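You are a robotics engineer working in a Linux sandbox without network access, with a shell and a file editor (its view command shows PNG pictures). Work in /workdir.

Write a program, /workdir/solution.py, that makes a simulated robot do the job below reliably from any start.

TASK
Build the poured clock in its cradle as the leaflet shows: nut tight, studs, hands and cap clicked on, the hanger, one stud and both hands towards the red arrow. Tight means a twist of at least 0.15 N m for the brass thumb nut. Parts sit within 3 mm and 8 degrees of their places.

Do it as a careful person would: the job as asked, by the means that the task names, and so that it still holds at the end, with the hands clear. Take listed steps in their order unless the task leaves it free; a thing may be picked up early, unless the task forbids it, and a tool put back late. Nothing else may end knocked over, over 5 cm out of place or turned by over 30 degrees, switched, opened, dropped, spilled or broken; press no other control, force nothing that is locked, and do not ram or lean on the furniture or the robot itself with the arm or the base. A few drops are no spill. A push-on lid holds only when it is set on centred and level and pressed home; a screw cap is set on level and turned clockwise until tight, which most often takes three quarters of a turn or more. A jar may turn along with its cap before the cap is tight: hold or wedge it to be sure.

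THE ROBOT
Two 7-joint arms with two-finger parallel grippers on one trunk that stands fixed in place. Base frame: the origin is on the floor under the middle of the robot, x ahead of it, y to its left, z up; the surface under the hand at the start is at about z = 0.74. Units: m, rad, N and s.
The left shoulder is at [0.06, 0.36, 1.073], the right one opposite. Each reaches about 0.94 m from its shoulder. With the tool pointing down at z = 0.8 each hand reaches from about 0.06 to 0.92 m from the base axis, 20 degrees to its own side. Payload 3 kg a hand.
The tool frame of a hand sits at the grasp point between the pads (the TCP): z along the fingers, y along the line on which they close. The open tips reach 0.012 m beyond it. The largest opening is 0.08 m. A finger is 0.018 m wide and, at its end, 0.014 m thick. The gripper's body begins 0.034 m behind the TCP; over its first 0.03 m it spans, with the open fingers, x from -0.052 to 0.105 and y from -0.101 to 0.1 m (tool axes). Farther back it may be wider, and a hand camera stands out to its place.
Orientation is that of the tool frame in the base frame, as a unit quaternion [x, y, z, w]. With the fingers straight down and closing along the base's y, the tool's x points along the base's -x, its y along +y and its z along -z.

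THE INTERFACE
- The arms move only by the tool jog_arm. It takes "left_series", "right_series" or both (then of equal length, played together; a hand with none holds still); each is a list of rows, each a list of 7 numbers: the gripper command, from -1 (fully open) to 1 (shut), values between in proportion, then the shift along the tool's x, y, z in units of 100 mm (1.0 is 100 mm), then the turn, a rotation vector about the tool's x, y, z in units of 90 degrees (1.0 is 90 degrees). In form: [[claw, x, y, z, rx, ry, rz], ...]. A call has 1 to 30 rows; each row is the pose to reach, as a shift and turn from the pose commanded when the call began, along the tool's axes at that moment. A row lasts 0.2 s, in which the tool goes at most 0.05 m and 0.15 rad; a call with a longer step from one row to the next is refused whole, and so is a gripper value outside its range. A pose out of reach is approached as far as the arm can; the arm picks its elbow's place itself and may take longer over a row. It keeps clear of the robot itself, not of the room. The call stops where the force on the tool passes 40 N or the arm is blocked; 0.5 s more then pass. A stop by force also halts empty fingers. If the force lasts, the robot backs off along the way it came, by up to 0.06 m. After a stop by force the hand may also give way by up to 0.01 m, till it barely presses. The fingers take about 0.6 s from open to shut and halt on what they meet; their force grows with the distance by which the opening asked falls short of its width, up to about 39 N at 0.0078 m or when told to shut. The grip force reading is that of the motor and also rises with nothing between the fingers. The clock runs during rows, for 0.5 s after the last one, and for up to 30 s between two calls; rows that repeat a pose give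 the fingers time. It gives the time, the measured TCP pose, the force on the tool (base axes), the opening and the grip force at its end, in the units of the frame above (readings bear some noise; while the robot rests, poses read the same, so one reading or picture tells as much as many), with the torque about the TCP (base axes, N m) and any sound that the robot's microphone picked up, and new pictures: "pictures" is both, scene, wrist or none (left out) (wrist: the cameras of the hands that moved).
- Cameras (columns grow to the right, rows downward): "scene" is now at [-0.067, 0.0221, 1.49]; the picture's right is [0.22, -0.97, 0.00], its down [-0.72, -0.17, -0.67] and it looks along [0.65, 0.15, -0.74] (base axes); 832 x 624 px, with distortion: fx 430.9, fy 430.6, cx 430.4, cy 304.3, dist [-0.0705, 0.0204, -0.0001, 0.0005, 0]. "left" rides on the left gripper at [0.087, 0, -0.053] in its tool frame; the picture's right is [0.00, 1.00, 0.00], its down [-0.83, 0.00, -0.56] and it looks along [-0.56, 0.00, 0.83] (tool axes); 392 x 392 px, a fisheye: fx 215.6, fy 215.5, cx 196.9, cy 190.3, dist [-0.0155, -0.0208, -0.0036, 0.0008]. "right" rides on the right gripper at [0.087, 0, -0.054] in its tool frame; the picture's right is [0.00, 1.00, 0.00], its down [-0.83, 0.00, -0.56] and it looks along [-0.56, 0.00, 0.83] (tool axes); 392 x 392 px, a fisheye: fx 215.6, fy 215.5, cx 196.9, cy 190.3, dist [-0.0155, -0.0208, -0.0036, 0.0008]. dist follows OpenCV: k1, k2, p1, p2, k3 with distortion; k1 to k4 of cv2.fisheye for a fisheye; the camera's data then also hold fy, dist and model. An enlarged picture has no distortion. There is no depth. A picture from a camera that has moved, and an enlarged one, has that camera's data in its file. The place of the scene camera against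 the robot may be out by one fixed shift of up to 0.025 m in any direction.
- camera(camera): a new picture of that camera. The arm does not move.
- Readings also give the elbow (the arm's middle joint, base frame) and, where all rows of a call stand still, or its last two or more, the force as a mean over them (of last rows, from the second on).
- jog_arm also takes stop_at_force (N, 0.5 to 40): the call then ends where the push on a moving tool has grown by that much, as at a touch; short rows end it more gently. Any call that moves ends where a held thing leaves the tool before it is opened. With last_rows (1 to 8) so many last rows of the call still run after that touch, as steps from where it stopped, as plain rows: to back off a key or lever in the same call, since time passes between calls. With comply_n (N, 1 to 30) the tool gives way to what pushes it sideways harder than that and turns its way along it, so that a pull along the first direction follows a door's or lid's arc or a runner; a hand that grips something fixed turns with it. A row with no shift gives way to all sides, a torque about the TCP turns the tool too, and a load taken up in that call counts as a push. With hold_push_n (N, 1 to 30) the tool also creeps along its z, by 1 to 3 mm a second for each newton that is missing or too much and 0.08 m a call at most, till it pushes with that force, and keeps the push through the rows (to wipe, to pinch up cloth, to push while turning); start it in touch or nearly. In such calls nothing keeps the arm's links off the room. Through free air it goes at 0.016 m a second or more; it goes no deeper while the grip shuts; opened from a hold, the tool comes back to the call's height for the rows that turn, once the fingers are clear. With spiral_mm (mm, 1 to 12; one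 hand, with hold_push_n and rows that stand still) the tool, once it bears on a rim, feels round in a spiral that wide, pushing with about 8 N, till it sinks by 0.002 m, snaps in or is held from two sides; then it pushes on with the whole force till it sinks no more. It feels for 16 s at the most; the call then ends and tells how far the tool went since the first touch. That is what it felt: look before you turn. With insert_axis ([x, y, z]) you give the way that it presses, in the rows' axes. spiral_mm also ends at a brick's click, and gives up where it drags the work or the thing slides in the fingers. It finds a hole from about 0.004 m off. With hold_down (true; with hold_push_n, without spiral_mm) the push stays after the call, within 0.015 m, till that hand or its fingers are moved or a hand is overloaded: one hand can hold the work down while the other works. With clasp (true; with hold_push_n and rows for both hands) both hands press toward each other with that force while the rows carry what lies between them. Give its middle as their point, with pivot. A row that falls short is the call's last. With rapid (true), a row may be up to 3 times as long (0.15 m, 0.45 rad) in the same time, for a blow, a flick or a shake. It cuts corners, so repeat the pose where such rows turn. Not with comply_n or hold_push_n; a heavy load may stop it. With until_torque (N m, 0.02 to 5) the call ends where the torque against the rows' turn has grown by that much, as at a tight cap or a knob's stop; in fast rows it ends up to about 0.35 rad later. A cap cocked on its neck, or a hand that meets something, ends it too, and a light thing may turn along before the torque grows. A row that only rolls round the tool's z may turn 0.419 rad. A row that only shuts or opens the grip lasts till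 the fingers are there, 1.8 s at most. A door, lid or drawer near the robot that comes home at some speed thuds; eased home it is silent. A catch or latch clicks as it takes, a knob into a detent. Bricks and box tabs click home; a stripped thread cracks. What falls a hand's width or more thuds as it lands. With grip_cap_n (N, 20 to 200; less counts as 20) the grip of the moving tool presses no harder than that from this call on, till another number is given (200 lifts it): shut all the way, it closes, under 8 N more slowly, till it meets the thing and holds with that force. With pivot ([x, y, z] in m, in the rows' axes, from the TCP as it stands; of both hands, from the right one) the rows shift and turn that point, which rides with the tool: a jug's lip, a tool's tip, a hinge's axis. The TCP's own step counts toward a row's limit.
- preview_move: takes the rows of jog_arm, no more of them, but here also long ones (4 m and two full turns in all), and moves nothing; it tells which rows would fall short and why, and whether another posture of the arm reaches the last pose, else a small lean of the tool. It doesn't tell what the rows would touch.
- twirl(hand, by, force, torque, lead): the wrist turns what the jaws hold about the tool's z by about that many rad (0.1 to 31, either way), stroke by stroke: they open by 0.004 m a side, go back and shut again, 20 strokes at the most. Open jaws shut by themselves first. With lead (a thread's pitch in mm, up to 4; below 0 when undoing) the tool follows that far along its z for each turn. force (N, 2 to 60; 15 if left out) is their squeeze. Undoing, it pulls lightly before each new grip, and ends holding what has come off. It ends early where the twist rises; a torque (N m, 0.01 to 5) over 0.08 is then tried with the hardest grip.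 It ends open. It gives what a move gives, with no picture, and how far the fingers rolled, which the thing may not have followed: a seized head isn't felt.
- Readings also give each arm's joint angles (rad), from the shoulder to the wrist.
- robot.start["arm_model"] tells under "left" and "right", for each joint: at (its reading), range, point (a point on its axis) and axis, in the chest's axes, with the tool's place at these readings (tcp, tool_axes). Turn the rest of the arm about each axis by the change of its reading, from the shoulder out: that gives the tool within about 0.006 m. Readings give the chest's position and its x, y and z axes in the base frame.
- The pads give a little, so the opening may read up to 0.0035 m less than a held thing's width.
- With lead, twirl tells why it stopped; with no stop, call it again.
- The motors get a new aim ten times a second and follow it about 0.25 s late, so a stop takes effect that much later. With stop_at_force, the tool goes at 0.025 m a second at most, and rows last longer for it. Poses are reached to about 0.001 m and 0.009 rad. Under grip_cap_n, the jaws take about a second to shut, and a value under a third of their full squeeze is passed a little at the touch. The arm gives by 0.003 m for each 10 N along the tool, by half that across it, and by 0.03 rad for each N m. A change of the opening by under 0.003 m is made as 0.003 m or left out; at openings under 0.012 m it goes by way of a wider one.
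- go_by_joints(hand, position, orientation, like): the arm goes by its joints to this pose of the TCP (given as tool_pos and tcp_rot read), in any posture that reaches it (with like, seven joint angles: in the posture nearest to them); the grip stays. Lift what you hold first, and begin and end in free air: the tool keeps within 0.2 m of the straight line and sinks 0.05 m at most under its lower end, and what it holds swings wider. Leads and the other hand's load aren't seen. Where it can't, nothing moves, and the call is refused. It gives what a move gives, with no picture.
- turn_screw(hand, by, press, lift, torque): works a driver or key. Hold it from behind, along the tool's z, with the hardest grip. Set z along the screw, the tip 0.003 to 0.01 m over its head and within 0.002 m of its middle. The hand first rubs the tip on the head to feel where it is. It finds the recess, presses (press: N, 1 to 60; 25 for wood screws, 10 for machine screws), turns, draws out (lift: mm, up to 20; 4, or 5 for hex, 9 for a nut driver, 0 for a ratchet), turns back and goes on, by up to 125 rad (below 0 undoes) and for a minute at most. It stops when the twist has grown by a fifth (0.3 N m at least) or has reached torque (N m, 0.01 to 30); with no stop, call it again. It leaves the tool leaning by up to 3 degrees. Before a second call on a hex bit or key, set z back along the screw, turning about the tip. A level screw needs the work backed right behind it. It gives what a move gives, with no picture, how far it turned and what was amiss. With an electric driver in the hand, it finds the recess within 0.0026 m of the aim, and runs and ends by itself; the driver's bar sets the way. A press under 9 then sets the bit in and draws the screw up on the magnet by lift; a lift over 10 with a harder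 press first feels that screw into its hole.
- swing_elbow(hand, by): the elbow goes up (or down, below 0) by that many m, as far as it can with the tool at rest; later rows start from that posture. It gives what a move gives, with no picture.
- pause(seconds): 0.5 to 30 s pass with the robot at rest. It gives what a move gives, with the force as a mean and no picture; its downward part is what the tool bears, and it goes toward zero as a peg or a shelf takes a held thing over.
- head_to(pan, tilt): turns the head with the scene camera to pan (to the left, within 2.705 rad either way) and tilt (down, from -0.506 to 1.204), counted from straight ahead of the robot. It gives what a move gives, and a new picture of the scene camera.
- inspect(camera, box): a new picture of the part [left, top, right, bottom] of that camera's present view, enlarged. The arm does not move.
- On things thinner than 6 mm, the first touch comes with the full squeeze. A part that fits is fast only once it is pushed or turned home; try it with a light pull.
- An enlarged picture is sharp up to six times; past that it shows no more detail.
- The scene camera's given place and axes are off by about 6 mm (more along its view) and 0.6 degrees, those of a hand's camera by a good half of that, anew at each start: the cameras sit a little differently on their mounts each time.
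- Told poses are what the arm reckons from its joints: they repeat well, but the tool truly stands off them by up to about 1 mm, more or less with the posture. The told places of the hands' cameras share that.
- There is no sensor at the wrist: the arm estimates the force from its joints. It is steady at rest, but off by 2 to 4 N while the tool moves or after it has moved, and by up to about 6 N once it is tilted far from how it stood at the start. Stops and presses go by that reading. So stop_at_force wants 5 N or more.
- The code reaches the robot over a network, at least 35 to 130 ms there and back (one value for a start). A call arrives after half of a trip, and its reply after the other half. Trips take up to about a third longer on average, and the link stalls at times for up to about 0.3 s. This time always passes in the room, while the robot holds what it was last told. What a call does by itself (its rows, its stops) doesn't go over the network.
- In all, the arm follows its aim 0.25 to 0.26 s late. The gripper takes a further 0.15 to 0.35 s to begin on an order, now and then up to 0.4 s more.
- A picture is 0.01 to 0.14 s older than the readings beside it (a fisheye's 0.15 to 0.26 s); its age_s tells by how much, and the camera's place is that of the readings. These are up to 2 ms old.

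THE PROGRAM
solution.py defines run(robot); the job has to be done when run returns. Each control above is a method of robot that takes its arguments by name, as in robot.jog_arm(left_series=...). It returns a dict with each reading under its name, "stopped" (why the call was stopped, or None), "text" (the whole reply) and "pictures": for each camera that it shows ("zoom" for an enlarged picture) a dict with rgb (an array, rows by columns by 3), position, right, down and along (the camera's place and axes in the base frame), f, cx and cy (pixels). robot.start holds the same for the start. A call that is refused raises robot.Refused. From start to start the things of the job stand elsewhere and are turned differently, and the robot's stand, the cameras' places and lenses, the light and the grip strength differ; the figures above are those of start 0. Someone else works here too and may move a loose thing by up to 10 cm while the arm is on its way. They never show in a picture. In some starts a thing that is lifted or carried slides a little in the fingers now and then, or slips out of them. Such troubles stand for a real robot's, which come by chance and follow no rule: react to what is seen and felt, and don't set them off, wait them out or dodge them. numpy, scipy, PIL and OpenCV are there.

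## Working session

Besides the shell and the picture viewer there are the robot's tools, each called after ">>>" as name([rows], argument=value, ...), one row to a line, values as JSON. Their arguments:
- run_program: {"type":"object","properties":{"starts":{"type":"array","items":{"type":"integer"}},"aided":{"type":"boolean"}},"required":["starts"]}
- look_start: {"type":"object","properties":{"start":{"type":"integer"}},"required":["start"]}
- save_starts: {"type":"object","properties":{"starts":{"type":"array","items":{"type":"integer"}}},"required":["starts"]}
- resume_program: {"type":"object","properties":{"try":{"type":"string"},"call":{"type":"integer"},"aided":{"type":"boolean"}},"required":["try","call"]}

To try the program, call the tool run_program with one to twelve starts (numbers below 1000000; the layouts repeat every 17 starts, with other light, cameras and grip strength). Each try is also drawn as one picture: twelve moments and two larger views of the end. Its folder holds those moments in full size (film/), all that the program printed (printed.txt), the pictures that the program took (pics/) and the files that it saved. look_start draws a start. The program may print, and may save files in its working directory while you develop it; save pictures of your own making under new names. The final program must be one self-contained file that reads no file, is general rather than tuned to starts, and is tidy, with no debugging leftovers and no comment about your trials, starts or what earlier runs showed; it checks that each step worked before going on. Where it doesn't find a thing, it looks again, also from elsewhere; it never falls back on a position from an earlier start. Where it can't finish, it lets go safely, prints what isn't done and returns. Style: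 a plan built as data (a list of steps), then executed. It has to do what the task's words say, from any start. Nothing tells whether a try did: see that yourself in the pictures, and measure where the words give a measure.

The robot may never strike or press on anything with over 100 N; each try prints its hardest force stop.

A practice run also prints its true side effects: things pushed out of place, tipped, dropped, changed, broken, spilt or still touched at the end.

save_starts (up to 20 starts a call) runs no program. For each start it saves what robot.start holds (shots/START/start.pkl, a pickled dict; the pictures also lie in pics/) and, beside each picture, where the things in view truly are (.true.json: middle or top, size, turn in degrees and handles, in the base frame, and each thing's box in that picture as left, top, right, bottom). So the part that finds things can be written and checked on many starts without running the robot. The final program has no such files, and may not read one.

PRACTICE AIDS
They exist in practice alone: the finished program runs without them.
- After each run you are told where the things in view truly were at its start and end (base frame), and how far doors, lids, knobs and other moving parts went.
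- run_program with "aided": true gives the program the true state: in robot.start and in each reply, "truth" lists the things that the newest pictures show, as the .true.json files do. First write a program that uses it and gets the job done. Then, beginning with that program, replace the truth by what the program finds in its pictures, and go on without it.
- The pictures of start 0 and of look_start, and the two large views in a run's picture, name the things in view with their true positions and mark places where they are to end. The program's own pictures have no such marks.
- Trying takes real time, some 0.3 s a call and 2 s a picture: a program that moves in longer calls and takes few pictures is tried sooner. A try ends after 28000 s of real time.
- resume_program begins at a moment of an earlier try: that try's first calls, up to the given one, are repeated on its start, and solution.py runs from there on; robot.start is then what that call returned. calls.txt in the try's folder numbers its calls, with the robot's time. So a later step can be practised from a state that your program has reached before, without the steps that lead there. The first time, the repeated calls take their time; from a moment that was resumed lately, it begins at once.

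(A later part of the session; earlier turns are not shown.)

>>> run_program(starts=[153,154,156,158,160,163,166,168], aided=true)

```text
start 153: the program ran to its end; ended at 290 s after 162 calls; force stops 0; side effects: none; picture: runs/054_start153/film.png
truly, at the start (base frame, m): clock cradle middle [0.697, 0.156, 0.763], turned 82.0 degrees; black clock movement middle [0.519, 0.472, 0.773], turned 141.0 degrees; poured clock face middle [0.715, 0.483, 0.782], turned -91.0 degrees; brass thumb nut middle [0.518, -0.181, 0.749], turned -162.0 degrees; brass hour stud middle [0.682, -0.274, 0.747], turned 53.0 degrees; brass hour stud middle [0.643, -0.219, 0.756], turned 173.0 degrees; brass hour stud middle [0.749, -0.214, 0.756], turned 124.0 degrees; brass hour stud middle [0.65, -0.114, 0.756], turned -118.0 degrees; short yellow hand middle [0.64, -0.085, 0.759], turned -90.0 degrees; long white hand middle [0.649, -0.145, 0.759], turned -90.0 degrees; red centre cap middle [0.696, -0.203, 0.753], turned -131.0 degrees; clock hand board middle [0.678, -0.15, 0.749], turned -90.0 degrees; clock face board middle [0.665, 0.484, 0.759], turned -91.0 degrees
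truly, at the end (base frame, m): clock cradle middle [0.697, 0.156, 0.763], turned 82.0 degrees; black clock movement middle [0.703, 0.155, 0.794], turned 83.0 degrees; poured clock face middle [0.712, 0.373, 0.766], turned -90.0 degrees; brass thumb nut middle [0.518, -0.181, 0.749], turned -162.0 degrees; brass hour stud middle [0.682, -0.274, 0.747], turned 53.0 degrees; brass hour stud middle [0.643, -0.219, 0.756], turned 173.0 degrees; brass hour stud middle [0.749, -0.214, 0.756], turned 124.0 degrees; brass hour stud middle [0.65, -0.114, 0.756], turned -118.0 degrees; short yellow hand middle [0.64, -0.085, 0.759], turned -90.0 degrees; long white hand middle [0.649, -0.145, 0.759], turned -90.0 degrees; red centre cap middle [0.696, -0.203, 0.753], turned -131.0 degrees; clock face board middle [0.665, 0.484, 0.759], turned -91.0 degrees
movement into the nest, hanger to the arrow: the movement was dropped
movement into the nest, hanger to the arrow: the movement was dropped
face over the shaft: the face was dropped
face over the shaft: the face is not where it was seen
face over the shaft: the face is not where it was seen
face over the shaft: the face is not where it was seen
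face over the shaft: the face is not where it was seen
Not done: face over the shaft; nut tight, a stud hole to the arrow; first stud clicked in; second stud clicked in; third stud clicked in; fourth stud clicked in; yellow hand clicked on, to the arrow; white hand clicked on, to the arrow; cap clicked on

start 154: the program ran to its end; ended at 639 s after 243 calls; force stops 0; side effects: none; picture: runs/054_start154/film.png
truly, at the start (base frame, m): clock cradle middle [0.645, 0.154, 0.763], turned -64.0 degrees; black clock movement middle [0.381, 0.333, 0.764], turned 19.0 degrees; poured clock face middle [0.728, 0.45, 0.782], turned -90.0 degrees; brass thumb nut middle [0.571, -0.244, 0.753], turned 12.0 degrees; brass hour stud middle [0.72, -0.219, 0.756], turned -16.0 degrees; brass hour stud middle [0.697, -0.051, 0.756], turned 0.0 degrees; brass hour stud middle [0.616, -0.249, 0.756], turned 145.0 degrees; brass hour stud middle [0.74, -0.299, 0.746], turned 28.0 degrees; short yellow hand middle [0.634, -0.082, 0.759], turned -92.0 degrees; long white hand middle [0.641, -0.142, 0.759], turned -92.0 degrees; red centre cap middle [0.842, -0.233, 0.744], turned 88.0 degrees; clock face board middle [0.678, 0.45, 0.759], turned -90.0 degrees; clock hand board middle [0.669, -0.148, 0.749], turned -92.0 degrees; clock leaflet middle [0.941, 0.169, 0.873], turned -90.0 degrees
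truly, at the end (base frame, m): clock cradle middle [0.645, 0.154, 0.763], turned -64.0 degrees; black clock movement middle [0.64, 0.15, 0.794], turned -64.0 degrees; poured clock face middle [0.702, 0.26, 0.77], turned -63.0 degrees; brass thumb nut middle [0.571, -0.244, 0.753], turned 12.0 degrees; brass hour stud middle [0.72, -0.219, 0.756], turned -16.0 degrees; brass hour stud middle [0.697, -0.051, 0.756], turned 0.0 degrees; brass hour stud middle [0.616, -0.249, 0.756], turned 145.0 degrees; brass hour stud middle [0.74, -0.299, 0.746], turned 28.0 degrees; short yellow hand middle [0.634, -0.082, 0.759], turned -92.0 degrees; long white hand middle [0.641, -0.142, 0.759], turned -92.0 degrees; red centre cap middle [0.842, -0.233, 0.744], turned 88.0 degrees; clock face board middle [0.678, 0.45, 0.759], turned -90.0 degrees
movement into the nest, hanger to the arrow: the movement was dropped
movement into the nest, hanger to the arrow: the movement was dropped
face over the shaft: the face was dropped
face over the shaft: no cradle is to be found
face over the shaft: no cradle is to be found
face over the shaft: no cradle is to be found
face over the shaft: no cradle is to be found
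Not done: face over the shaft; nut tight, a stud hole to the arrow; first stud clicked in; second stud clicked in; third stud clicked in; fourth stud clicked in; yellow hand clicked on, to the arrow; white hand clicked on, to the arrow; cap clicked on

start 156: the program ran to its end; ended at 319 s after 155 calls; force stops 0; side effects: none; picture: runs/054_start156/film.png
truly, at the start (base frame, m): clock cradle middle [0.678, 0.0, 0.763], turned -90.0 degrees; black clock movement middle [0.503, 0.188, 0.769], turned 115.0 degrees; poured clock face middle [0.728, 0.3, 0.782], turned -90.0 degrees; brass thumb nut middle [0.567, -0.256, 0.753], turned 158.0 degrees; brass hour stud middle [0.761, -0.281, 0.756], turned -11.0 degrees; brass hour stud middle [0.815, -0.264, 0.756], turned -17.0 degrees; brass hour stud middle [0.695, -0.299, 0.756], turned 93.0 degrees; brass hour stud middle [0.683, -0.198, 0.756], turned -173.0 degrees; short yellow hand middle [0.633, -0.233, 0.759], turned -98.0 degrees; long white hand middle [0.634, -0.294, 0.759], turned -98.0 degrees; red centre cap middle [0.735, -0.32, 0.753], turned -162.0 degrees; clock hand board middle [0.662, -0.303, 0.749], turned -98.0 degrees; clock leaflet middle [0.947, 0.016, 0.873], turned -89.0 degrees; clock face board middle [0.678, 0.3, 0.759], turned -90.0 degrees
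truly, at the end (base frame, m): clock cradle middle [0.678, 0.0, 0.763], turned -90.0 degrees; black clock movement middle [0.672, 0.0, 0.794], turned -90.0 degrees; poured clock face middle [0.756, 0.24, 0.777], turned -71.0 degrees; brass thumb nut middle [0.567, -0.256, 0.753], turned 158.0 degrees; brass hour stud middle [0.761, -0.281, 0.756], turned -11.0 degrees; brass hour stud middle [0.815, -0.264, 0.756], turned -17.0 degrees; brass hour stud middle [0.695, -0.299, 0.756], turned 93.0 degrees; brass hour stud middle [0.683, -0.198, 0.756], turned -173.0 degrees; short yellow hand middle [0.633, -0.233, 0.759], turned -98.0 degrees; long white hand middle [0.634, -0.294, 0.759], turned -98.0 degrees; red centre cap middle [0.735, -0.32, 0.753], turned -162.0 degrees
movement into the nest, hanger to the arrow: the movement was dropped
movement into the nest, hanger to the arrow: the movement was dropped
face over the shaft: the face was dropped
face over the shaft: the face is not where it was seen
face over the shaft: the face is not where it was seen
face over the shaft: the face is not where it was seen
face over the shaft: the face is not where it was seen
Not done: face over the shaft; nut tight, a stud hole to the arrow; first stud clicked in; second stud clicked in; third stud clicked in; fourth stud clicked in; yellow hand clicked on, to the arrow; white hand clicked on, to the arrow; cap clicked on

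start 158: the program ran to its end; ended at 665 s after 272 calls; force stops 0; side effects: none; picture: runs/054_start158/film.png
truly, at the start (base frame, m): clock cradle middle [0.747, 0.002, 0.763], turned 0.0 degrees; black clock movement middle [0.568, 0.279, 0.772], turned -101.0 degrees; poured clock face middle [0.774, 0.276, 0.782], turned -89.0 degrees; brass thumb nut middle [0.564, -0.25, 0.749], turned 13.0 degrees; brass hour stud middle [0.8, -0.332, 0.756], turned -164.0 degrees; brass hour stud middle [0.782, -0.253, 0.756], turned 176.0 degrees; brass hour stud middle [0.666, -0.212, 0.756], turned -35.0 degrees; brass hour stud middle [0.791, -0.406, 0.756], turned -45.0 degrees; short yellow hand middle [0.686, -0.243, 0.759], turned -92.0 degrees; long white hand middle [0.693, -0.303, 0.759], turned -92.0 degrees; red centre cap middle [0.826, -0.176, 0.744], turned -116.0 degrees; clock face board middle [0.724, 0.274, 0.759], turned -89.0 degrees; clock hand board middle [0.721, -0.309, 0.749], turned -92.0 degrees
truly, at the end (base frame, m): clock cradle middle [0.747, 0.002, 0.763], turned 0.0 degrees; black clock movement middle [0.746, -0.004, 0.794], turned 1.0 degrees; poured clock face middle [0.748, 0.118, 0.764], turned -87.0 degrees; brass thumb nut middle [0.564, -0.25, 0.749], turned 13.0 degrees; brass hour stud middle [0.8, -0.332, 0.756], turned -164.0 degrees; brass hour stud middle [0.782, -0.253, 0.756], turned 176.0 degrees; brass hour stud middle [0.666, -0.212, 0.756], turned -35.0 degrees; brass hour stud middle [0.791, -0.406, 0.756], turned -45.0 degrees; short yellow hand middle [0.686, -0.243, 0.759], turned -92.0 degrees; long white hand middle [0.693, -0.303, 0.759], turned -92.0 degrees; red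 centre cap middle [0.826, -0.176, 0.744], turned -116.0 degrees
movement into the nest, hanger to the arrow: the movement was dropped
movement into the nest, hanger to the arrow: the movement was dropped
face over the shaft: the face was dropped
face over the shaft: no cradle is to be found
face over the shaft: no cradle is to be found
face over the shaft: no cradle is to be found
face over the shaft: no cradle is to be found
Not done: face over the shaft; nut tight, a stud hole to the arrow; first stud clicked in; second stud clicked in; third stud clicked in; fourth stud clicked in; yellow hand clicked on, to the arrow; white hand clicked on, to the arrow; cap clicked on

start 160: the program ran to its end; ended at 319 s after 150 calls; force stops 0; side effects: none; picture: runs/054_start160/film.png
truly, at the start (base frame, m): clock cradle middle [0.641, 0.084, 0.763], turned -114.0 degrees; black clock movement middle [0.35, 0.274, 0.764], turned 46.0 degrees; poured clock face middle [0.728, 0.35, 0.782], turned -90.0 degrees; brass thumb nut middle [0.545, -0.333, 0.753], turned 19.0 degrees; brass hour stud middle [0.719, -0.199, 0.756], turned 24.0 degrees; brass hour stud middle [0.757, -0.334, 0.756], turned 119.0 degrees; brass hour stud middle [0.645, -0.15, 0.756], turned -38.0 degrees; brass hour stud middle [0.788, -0.351, 0.756], turned 89.0 degrees; short yellow hand middle [0.637, -0.178, 0.759], turned -92.0 degrees; long white hand middle [0.645, -0.239, 0.759], turned -92.0 degrees; red centre cap middle [0.634, -0.287, 0.753], turned 179.0 degrees; clock hand board middle [0.673, -0.244, 0.749], turned -92.0 degrees; clock face board middle [0.678, 0.35, 0.759], turned -90.0 degrees; clock leaflet middle [0.949, 0.056, 0.873], turned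 -90.0 degrees
truly, at the end (base frame, m): clock cradle middle [0.641, 0.084, 0.763], turned -114.0 degrees; black clock movement middle [0.635, 0.087, 0.794], turned -114.0 degrees; poured clock face middle [0.69, 0.318, 0.781], turned -89.0 degrees; brass thumb nut middle [0.545, -0.333, 0.753], turned 19.0 degrees; brass hour stud middle [0.719, -0.199, 0.756], turned 24.0 degrees; brass hour stud middle [0.757, -0.334, 0.756], turned 119.0 degrees; brass hour stud middle [0.645, -0.15, 0.756], turned -38.0 degrees; brass hour stud middle [0.788, -0.351, 0.756], turned 89.0 degrees; short yellow hand middle [0.637, -0.178, 0.759], turned -92.0 degrees; long white hand middle [0.645, -0.239, 0.759], turned -92.0 degrees; red centre cap middle [0.634, -0.287, 0.753], turned 179.0 degrees
movement into the nest, hanger to the arrow: the movement was dropped
movement into the nest, hanger to the arrow: the movement was dropped
face over the shaft: the face was dropped
face over the shaft: the face is not where it was seen
face over the shaft: the face is not where it was seen
face over the shaft: there is no way to lift the face
face over the shaft: the face is not where it was seen
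Not done: face over the shaft; nut tight, a stud hole to the arrow; first stud clicked in; second stud clicked in; third stud clicked in; fourth stud clicked in; yellow hand clicked on, to the arrow; white hand clicked on, to the arrow; cap clicked on

start 163: the program ran to its end; ended at 276 s after 144 calls; force stops 0; side effects: none; picture: runs/054_start163/film.png
truly, at the start (base frame, m): clock cradle middle [0.638, 0.122, 0.763], turned -5.0 degrees; black clock movement middle [0.562, 0.411, 0.77], turned 97.0 degrees; poured clock face middle [0.781, 0.493, 0.782], turned -91.0 degrees; brass thumb nut middle [0.529, -0.141, 0.753], turned -79.0 degrees; brass hour stud middle [0.62, -0.19, 0.756], turned -174.0 degrees; brass hour stud middle [0.7, -0.062, 0.756], turned -64.0 degrees; brass hour stud middle [0.745, -0.128, 0.756], turned 147.0 degrees; short yellow hand middle [0.64, -0.085, 0.759], turned -90.0 degrees; long white hand middle [0.649, -0.145, 0.759], turned -90.0 degrees; red centre cap middle [0.712, -0.209, 0.753], turned -26.0 degrees; clock hand board middle [0.678, -0.15, 0.749], turned -90.0 degrees
truly, at the end (base frame, m): clock cradle middle [0.638, 0.122, 0.763], turned -5.0 degrees; black clock movement middle [0.638, 0.115, 0.794], turned -5.0 degrees; poured clock face middle [0.75, 0.35, 0.749], turned -98.0 degrees; brass thumb nut middle [0.529, -0.141, 0.753], turned -79.0 degrees; brass hour stud middle [0.62, -0.19, 0.756], turned -174.0 degrees; brass hour stud middle [0.7, -0.062, 0.756], turned -64.0 degrees; brass hour stud middle [0.745, -0.128, 0.756], turned 147.0 degrees; short yellow hand middle [0.64, -0.085, 0.759], turned -90.0 degrees; long white hand middle [0.649, -0.145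, 0.759], turned -90.0 degrees
movement into the nest, hanger to the arrow: the movement was dropped
movement into the nest, hanger to the arrow: the movement was dropped
face over the shaft: the face was dropped
face over the shaft: the face is not where it was seen
face over the shaft: the face is not where it was seen
face over the shaft: the face is not where it was seen
face over the shaft: the face is not where it was seen
Not done: face over the shaft; nut tight, a stud hole to the arrow; first stud clicked in; second stud clicked in; third stud clicked in; fourth stud clicked in; yellow hand clicked on, to the arrow; white hand clicked on, to the arrow; cap clicked on

start 166: the program ran to its end; ended at 198 s after 85 calls; force stops 0; side effects: none; picture: runs/054_start166/film.png
truly, at the start (base frame, m): clock cradle middle [0.693, 0.08, 0.763], turned -154.0 degrees; black clock movement middle [0.523, 0.412, 0.773], turned 82.0 degrees; poured clock face middle [0.709, 0.368, 0.782], turned -97.0 degrees; brass thumb nut middle [0.514, -0.317, 0.744], turned -164.0 degrees; brass hour stud middle [0.767, -0.166, 0.756], turned 10.0 degrees; brass hour stud middle [0.719, -0.337, 0.756], turned 12.0 degrees; brass hour stud middle [0.691, -0.216, 0.756], turned -100.0 degrees; brass hour stud middle [0.682, -0.279, 0.756], turned -177.0 degrees; short yellow hand middle [0.64, -0.185, 0.759], turned -90.0 degrees; long white hand middle [0.649, -0.245, 0.759], turned -90.0 degrees; red centre cap middle [0.777, -0.37, 0.744], turned 162.0 degrees; clock hand board middle [0.678, -0.25, 0.749], turned -90.0 degrees; clock face board middle [0.66, 0.374, 0.759], turned -97.0 degrees
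truly, at the end (base frame, m): clock cradle middle [0.693, 0.08, 0.763], turned -154.0 degrees; black clock movement middle [0.616, 0.309, 0.786], turned 37.0 degrees; poured clock face middle [0.714, 0.37, 0.782], turned -95.0 degrees; brass thumb nut middle [0.514, -0.317, 0.744], turned -164.0 degrees; brass hour stud middle [0.719, -0.337, 0.756], turned 12.0 degrees; brass hour stud middle [0.691, -0.216, 0.756], turned -100.0 degrees; brass hour stud middle [0.682, -0.279, 0.756], turned -177.0 degrees; short yellow hand middle [0.64, -0.185, 0.759], turned -90.0 degrees; long white hand middle [0.649, -0.245, 0.759], turned -90.0 degrees; clock face board middle [0.66, 0.374, 0.759], turned -97.0 degrees
movement into the nest, hanger to the arrow: the movement was dropped
movement into the nest, hanger to the arrow: the movement is not where it was seen
movement into the nest, hanger to the arrow: the movement is not where it was seen
movement into the nest, hanger to the arrow: the movement is not where it was seen
movement into the nest, hanger to the arrow: the movement is not where it was seen
Not done: movement into the nest, hanger to the arrow; face over the shaft; nut tight, a stud hole to the arrow; first stud clicked in; second stud clicked in; third stud clicked in; fourth stud clicked in; yellow hand clicked on, to the arrow; white hand clicked on, to the arrow; cap clicked on

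start 168: the program ran to its end; ended at 357 s after 150 calls; force stops 0; side effects: none; picture: runs/054_start168/film.png
truly, at the start (base frame, m): clock cradle middle [0.741, -0.081, 0.763], turned 160.0 degrees; black clock movement middle [0.621, 0.129, 0.773], turned -173.0 degrees; poured clock face middle [0.766, 0.261, 0.782], turned -82.0 degrees; brass thumb nut middle [0.684, -0.314, 0.753], turned -167.0 degrees; brass hour stud middle [0.813, -0.485, 0.747], turned -30.0 degrees; brass hour stud middle [0.867, -0.398, 0.756], turned 32.0 degrees; brass hour stud middle [0.759, -0.397, 0.756], turned -141.0 degrees; brass hour stud middle [0.794, -0.426, 0.756], turned -117.0 degrees; short yellow hand middle [0.74, -0.285, 0.759], turned -90.0 degrees; long white hand middle [0.749, -0.345, 0.759], turned -90.0 degrees; red centre cap middle [0.805, -0.302, 0.753], turned -47.0 degrees; clock face board middle [0.716, 0.254, 0.759], turned -82.0 degrees; clock hand board middle [0.778, -0.35, 0.749], turned -90.0 degrees
truly, at the end (base frame, m): clock cradle middle [0.741, -0.081, 0.763], turned 160.0 degrees; black clock movement middle [0.478, 0.023, 0.752], turned 144.0 degrees; poured clock face middle [0.766, 0.261, 0.782], turned -82.0 degrees; brass thumb nut middle [0.684, -0.314, 0.753], turned -167.0 degrees; brass hour stud middle [0.813, -0.485, 0.747], turned -30.0 degrees; brass hour stud middle [0.867, -0.398, 0.756], turned 32.0 degrees; brass hour stud middle [0.759, -0.397, 0.756], turned -141.0 degrees; brass hour stud middle [0.794, -0.426, 0.756], turned -117.0 degrees; short yellow hand middle [0.74, -0.285, 0.759], turned -90.0 degrees; long white hand middle [0.749, -0.345, 0.759], turned -90.0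 degrees; red centre cap middle [0.805, -0.302, 0.753], turned -47.0 degrees
movement into the nest, hanger to the arrow: the movement was dropped
movement into the nest, hanger to the arrow: the movement was dropped
movement into the nest, hanger to the arrow: something is in the way at the movement
movement into the nest, hanger to the arrow: the right arm fell short
movement into the nest, hanger to the arrow: the right arm fell short
Not done: movement into the nest, hanger to the arrow; face over the shaft; nut tight, a stud hole to the arrow; first stud clicked in; second stud clicked in; third stud clicked in; fourth stud clicked in; yellow hand clicked on, to the arrow; white hand clicked on, to the arrow; cap clicked on
```

```bash
cd /workdir; ls; ls src dev; wc -l src/*.py; cat dev/mk
```

```text
dev
pics
runs
shots
solution.py
src
start0
dev:
cal.py
core.py
data.py
drops
e1.py
e10.py
e11.py
e12.py
e13.py
e2.py
e3.py
e4.py
e5.py
e6.py
e7.py
e8.py
e9.py
ed.py
face_ok.py
hook.py
hook0.py
kin.py
lg
lib.py
lib0.py
mk
mont.py
ob
sv
t1.py
t10.py
t11.py
t12.py
t13.py
t14.py
t15.py
t16.py
t17.py
t18.py
t2.py
t20.py
t21.py
t22.py
t23.py
t24.py
t25.py
t26.py
t27.py
t28.py
t29.py
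t29b.py
t3.py
t30.py
t31.py
t32.py
t33.py
t34.py
t4.py
t5.py
t6.py
t7.py
t8.py
t9.py
vis.py
x_drop.py
x_press.py
xp

src:
a_base.py
b_vision.py
c_parts.py
d_arm.py
e_survey.py
f_plan.py
g_job.py
  115 src/a_base.py
  169 src/b_vision.py
  138 src/c_parts.py
  284 src/d_arm.py
  182 src/e_survey.py
  121 src/f_plan.py
  797 src/g_job.py
 1806 total
#!/bin/bash
# mk [final] | mk LAST ATTEMPTS [RUN FIRST]
cd /workdir
if [ "$1" = final ]; then cat src/[a-z]_*.py > solution.py; exit; fi
{ cat src/[a-z]_*.py dev/hook.py; echo "LAST=${1:-99}; ATTEMPTS=${2:-ATTEMPTS}; RESUME='$3'; FIRST=${4:-0}; SAVE=${SAVE:-1}"; [ -n "$EXTRA" ] && cat $EXTRA; } > solution.py
python3 -m py_compile solution.py && rm -rf __pycache__
[ -n "$3" ] && grep "=== step $4 " runs/$3/log.txt
exit 0
```

```bash
cd /workdir; cat src/a_base.py src/b_vision.py
```

```text
"""Builds the poured clock in its cradle, in the order of the leaflet.

The head camera finds the things roughly, the hand cameras measure them, and a small planner picks
the arm and the grasp for each part. Lengths are in m; the sizes of the parts are written in mm.
"""
from collections import namedtuple
from contextlib import suppress
from itertools import accumulate, chain, islice, product

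import cv2
import numpy as np
from scipy.linalg import block_diag
from scipy.optimize import least_squares
from scipy.spatial.transform import Rotation

MM = 0.001
DEG = np.pi / 180
UP = np.array([0.0, 0.0, 1.0])
DOWN = np.diag([-1.0, 1.0, -1.0])  # a tool that points down, its camera towards the robot
TABLE = 0.74  # about; each thing's height is measured
norm = np.linalg.norm


class Trouble(Exception):
    """A step did not go as it should and has to be tried again."""


# ---------------------------------------------------------------- geometry

def turn(x=0.0, y=0.0, z=0.0):
    """The matrix of a rotation vector."""
    return cv2.Rodrigues(np.array([x, y, z], float))[0]


def rotvec(rot):
    return Rotation.from_matrix(rot).as_rotvec()


def level(angle):
    """The level unit vector at this angle."""
    return np.array([np.cos(angle), np.sin(angle), 0.0])


def bearing(vector):
    return np.arctan2(vector[1], vector[0])


def wrap(angle, period=2 * np.pi):
    return (angle + period / 2) % period - period / 2


def off_ray(eye, through, point):
    """How far a point lies off the ray from the eye through another one."""
    return norm(np.cross(through - eye, point - eye)) / norm(through - eye)


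def main_axis(points):
    """The level direction in which points spread the most, towards their thinner end."""
    spread = (points - points.mean(0)) * [1, 1, 0]
    axis = np.linalg.svd(spread, full_matrices=False)[2][0]
    return axis if np.sum((spread @ axis) ** 3) > 0 else -axis


def attitude(heading, lean=0.0):
    """A tool whose camera looks along the heading and whose fingers lean that way."""
    return turn(z=heading) @ turn(y=-lean) @ DOWN


class Pose:
    """A place and an orientation. Calling it maps points from its frame to the outer one."""

    def __init__(self, at=(0, 0, 0), rot=np.eye(3)):
        self.at, self.rot = np.array(at, float), np.array(rot, float)

    def __call__(self, points):
        return np.asarray(points) @ self.rot.T + self.at

    def __matmul__(self, other):
        return Pose(self(other.at), self.rot @ other.rot)

    def __add__(self, shift):
        return Pose(self.at + shift, self.rot)

    @property
    def inverse(self):
        return Pose(-self.at @ self.rot, self.rot.T)

    @property
    def yaw(self):
        return bearing(self.rot[:, 0])

    @property
    def tilt(self):
        return np.arccos(np.clip(self.rot[2, 2], -1, 1))


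def flat(at, yaw=0.0):
    return Pose(at, turn(z=yaw))


def drum(radius, *heights, at=(0, 0), count=40):
    """Rings round an upright axis, from sizes in mm."""
    return MM * np.array([radius * level(angle) + [*at, height] for height in heights
                          for angle in np.arange(count) * 2 * np.pi / count])


def block(xs, ys, zs):
    """All points of a grid, from sizes in mm."""
    return MM * np.array(list(product(xs, ys, zs)), float)


def padded(points, margin):
    """The points with a margin (mm) round each."""
    return (points[:, None] + block(*[[-0.8 * margin, 0.8 * margin]] * 3)).reshape(-1, 3)



# ---------------------------------------------------------------- measuring in pictures

CUES = {  # each is high on one kind of surface
    "brass": lambda r, g, b: np.maximum(1 - b / np.maximum(r, g), -0.1),
    "shiny brass": lambda r, g, b: np.maximum(CUES["brass"](r, g, b), (b - 195) / 80),  # it may mirror a lamp
    "yellow": lambda r, g, b: np.maximum(np.minimum(r, g) - b, 0) / 200,
    "red": lambda r, g, b: 1 - g / r,
    "white": lambda r, g, b: np.log(np.minimum(r, b)),
    "dark": lambda r, g, b: -0.5 * np.log(r + g + b),
    "blue": lambda r, g, b: np.minimum((b - r) / (b + r), 0.3),
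    "hole": lambda r, g, b: -0.2 * np.log(np.maximum(b - 0.7 * r, 0) + 8),
}
Outline = namedtuple("Outline", "points normals cues")
Estimate = namedtuple("Estimate", "pose cov support")  # support: the share of the outline seen on edges


class View:
    """An enlarged picture and its camera."""

    def __init__(self, picture):
        self.camera = Pose(picture["position"], np.array([picture["right"], picture["down"], picture["along"]]).T)
        self.focal, self.middle = picture["f"], np.array([picture["cx"], picture["cy"]])
        self.rgb = cv2.GaussianBlur(picture["rgb"].astype(np.float32), (0, 0), 0.8) + 2
        self.maps = {}

    def project(self, points):
        local = (points - self.camera.at) @ self.camera.rot
        return self.middle + self.focal * local[..., :2] / np.maximum(local[..., 2:], MM)

    def sample(self, points):
        """The colours at a grid of points, NaN where they are out of sight."""
        pixels = self.project(points).astype(np.float32)
        return cv2.remap(self.rgb, pixels, None, cv2.INTER_LINEAR, borderValue=(np.nan,) * 3)

    def pixel_size(self, point):
        return self.camera.inverse(point)[2] / self.focal

    def slopes(self, outline, pose):
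        """How far each point of an outline moves outward (pixels) with the shifts and turns of the pose."""
        moves = (self.project(outline.points + 1e-5 * np.eye(3)[:, None]) - self.project(outline.points)) / 1e-5
        shifts = (moves * outline.normals).sum(2).T
        return np.hstack([shifts, np.cross(outline.points - pose.at, shifts)])

    def rim(self, solid):
        """The corners of a convex solid that make its silhouette, in order and closed."""
        order = cv2.convexHull(self.project(solid).astype(np.float32), returnPoints=False)[:, 0]
        return solid[np.r_[order, order[0]]]

    def blank(self, solids):
        """Rules out what these convex solids hide."""
        for solid in solids:
            cv2.fillConvexPoly(self.rgb, self.project(self.rim(solid)).round().astype(np.int32), (np.nan,) * 3)
        self.maps = {}

    def outline(self, shape, pose, spacing=4):
        """Points along the edges of a shape: convex solids (or bare edges) with their cues, front ones last."""
        rims = [self.rim(pose(solid)) if len(solid) > 2 else pose(solid) for _, solid in shape]
        corners = [self.project(rim) for rim in rims]
        sides = [np.diff(ring, axis=0) for ring in corners]
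        outward = [side[:, ::-1] * [1, -1] / (norm(side, axis=1, keepdims=True) + 1e-9) for side in sides]
        found = []
        for index, (cue, _) in enumerate(shape):
            way = np.r_[0, np.cumsum(norm(sides[index], axis=1))]
            marks = np.arange(spacing / 2, min(way[-1], 4000) if cue else 0, spacing)
            points = np.array([np.interp(marks, way, column) for column in rims[index].T]).T
            seen = np.ones(len(marks), bool)
            for other, (other_cue, solid) in enumerate(shape):
                if len(solid) > 2 and (other > index or other < index and other_cue == cue):
                    beyond = self.project(points) @ outward[other].T - (corners[other][1:] * outward[other]).sum(1)
                    seen &= beyond.max(1) > 1.5
            normals = outward[index][np.searchsorted(way, marks[seen]) - 1]
            found.append((points[seen], normals, np.full(len(normals), cue or "")))
        return Outline(*(np.concatenate(column) for column in zip(*found)))

    def is_dazzled(self, shape, pose):
        """Tells whether a mirrored lamp whites out what is round a thing."""
        outline = self.outline(shape, pose)
        pixels = self.project(outline.points) + outline.normals * 2 * MM / self.pixel_size(pose.at)
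        shades = cv2.remap(self.rgb.min(2), pixels[None].astype(np.float32), None, cv2.INTER_NEAREST, borderValue=np.nan)
        return (shades > 215).sum() > 0.5 * np.isfinite(shades).sum()

    def contrast(self, outline, pixels, gap):
        """The cue inside less the cue outside, at a row of pixels for each point. NaN where hidden."""
        values = np.zeros(pixels.shape[:2])
        for cue in set(outline.cues):
            if cue not in self.maps:
                self.maps[cue] = CUES[cue](*cv2.split(self.rgb))
            own = outline.cues == cue
            for sign in (1, -1):
                spots = (pixels[own] - sign * gap * outline.normals[own, None]).astype(np.float32)
                values[own] += sign * cv2.remap(self.maps[cue], spots, None, cv2.INTER_LINEAR, borderValue=np.nan)
        return np.where(outline.cues[:, None] == "white", abs(values), values)  # shaded white may be the darker side

    def edges(self, outline, reach):
        """For each point of an outline, how far out the best edge lies (pixels) and how clear it is."""
        offsets = np.arange(-reach - 1, reach + 2)
        pixels = self.project(outline.points)[:, None] + offsets[:, None] * outline.normals[:, None]
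        profile = self.contrast(outline, pixels, 1.5)
        visible = np.isfinite(profile[:, reach - 1:reach + 4]).all(1)
        profile = np.nan_to_num(profile)
        best = (profile * (1 - 0.6 * (offsets / (reach + 1)) ** 2))[:, 1:-1].argmax(1) + 1
        before, peak, after = (profile[np.arange(len(best)), best + step] for step in (-1, 0, 1))
        fraction = np.clip(0.5 * (after - before) / np.maximum(2 * peak - before - after, 1e-6), -1, 1)
        return offsets[best] + fraction, np.clip((peak - 0.02) / 0.06, 0, 1) * visible, visible


def guess(pose, shifts, turns):
    """An estimate that may be off by about these shifts (mm) and turns (degrees) along x, y and z."""
    return Estimate(pose, np.diag(np.r_[np.ones(3) * shifts * MM, np.ones(3) * turns * DEG] ** 2), 0.0)


def widened(estimate, shifts):
    return estimate._replace(cov=estimate.cov + guess(None, shifts, 0).cov)


def nudged(pose, change):
    return Pose(pose.at + change[:3], turn(*change[3:]) @ pose.rot)


def search(view, shape, estimate):
    """Tries a grid of likely poses. Returns the one with the most contrast and the grid's step in pixels."""
    pose, root = estimate.pose, np.linalg.cholesky(estimate.cov)
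    outline = view.outline(shape, pose, 6)
    if len(outline.points) < 6:
        raise Trouble("a thing is out of sight")
    _, sigmas, axes = np.linalg.svd(view.slopes(outline, pose) @ root, full_matrices=False)
    sigmas *= np.sqrt(2 / len(outline.points))
    step = 2
    while np.prod(2 * np.round(2.8 * sigmas / step) + 1) > 5000:
        step *= 1.1
    counts = np.round(2.8 * sigmas / step)
    grid = np.array(list(product(*(np.arange(-count, count + 1) for count in counts)))) * step / (sigmas + 1e-9)
    changes = grid @ axes @ root.T
    points = outline.points[:, None] + changes[:, :3] + np.cross(changes[:, 3:], outline.points[:, None] - pose.at)
    scores = np.clip(np.nan_to_num(view.contrast(outline, view.project(points), step)), -0.3, 0.3).sum(0)
    return nudged(pose, changes[(scores * (1 - 0.012 * (grid ** 2).sum(1))).argmax()]), step


def observe(view, shape, estimate, blur=1.5):
    """Improves an estimate by pulling the outline of the shape onto the edges in a view.

    Blur makes a thing look larger or smaller all round, by about this many pixels. That swell is fitted too.
    """
    prior = estimate.cov + guess(None, 0.3, 0.05).cov
    pose, step = search(view, shape, estimate._replace(cov=prior))
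    stiffness, swell = block_diag(np.linalg.inv(prior), blur ** -2), 0.0
    for reach in np.geomspace(max(2.5 * step, 1.5 * MM / view.pixel_size(pose.at)), 4, 7).round().astype(int):
        outline = view.outline(shape, pose)
        offsets, clear, visible = view.edges(outline, reach)
        slopes = np.c_[view.slopes(outline, pose), np.ones(len(offsets))]
        weights = clear / (1 + ((offsets - swell) / (0.4 * reach)) ** 2) ** 2 * 25 / (visible.sum() + 25)
        cov = np.linalg.inv(stiffness + slopes.T @ (weights[:, None] * slopes))
        back = np.r_[estimate.pose.at - pose.at, rotvec(estimate.pose.rot @ pose.rot.T), 0]
        *change, swell = cov @ (slopes.T @ (weights * offsets) + stiffness @ back)
        pose = nudged(pose, change)
    return Estimate(pose, cov[:6, :6], (clear / (1 + ((offsets - swell) / 1.5) ** 4)).sum() / (visible.sum() + 5))


def likeliest(views, shape, guesses):
    """Follows each guess through all views and returns the estimate that explains them best."""
    results = []
    for first in guesses:
        steps = list(accumulate(views, lambda estimate, view: observe(view, shape, estimate), initial=first))[1:]
        moved = steps[-1].pose.at - first.pose.at
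        support = np.mean([step.support for step in steps])
        results.append((support - 0.005 * moved[2] ** 2 / first.cov[2, 2], steps[-1]._replace(support=support)))
    return max(results, key=lambda result: result[0])[1]
```

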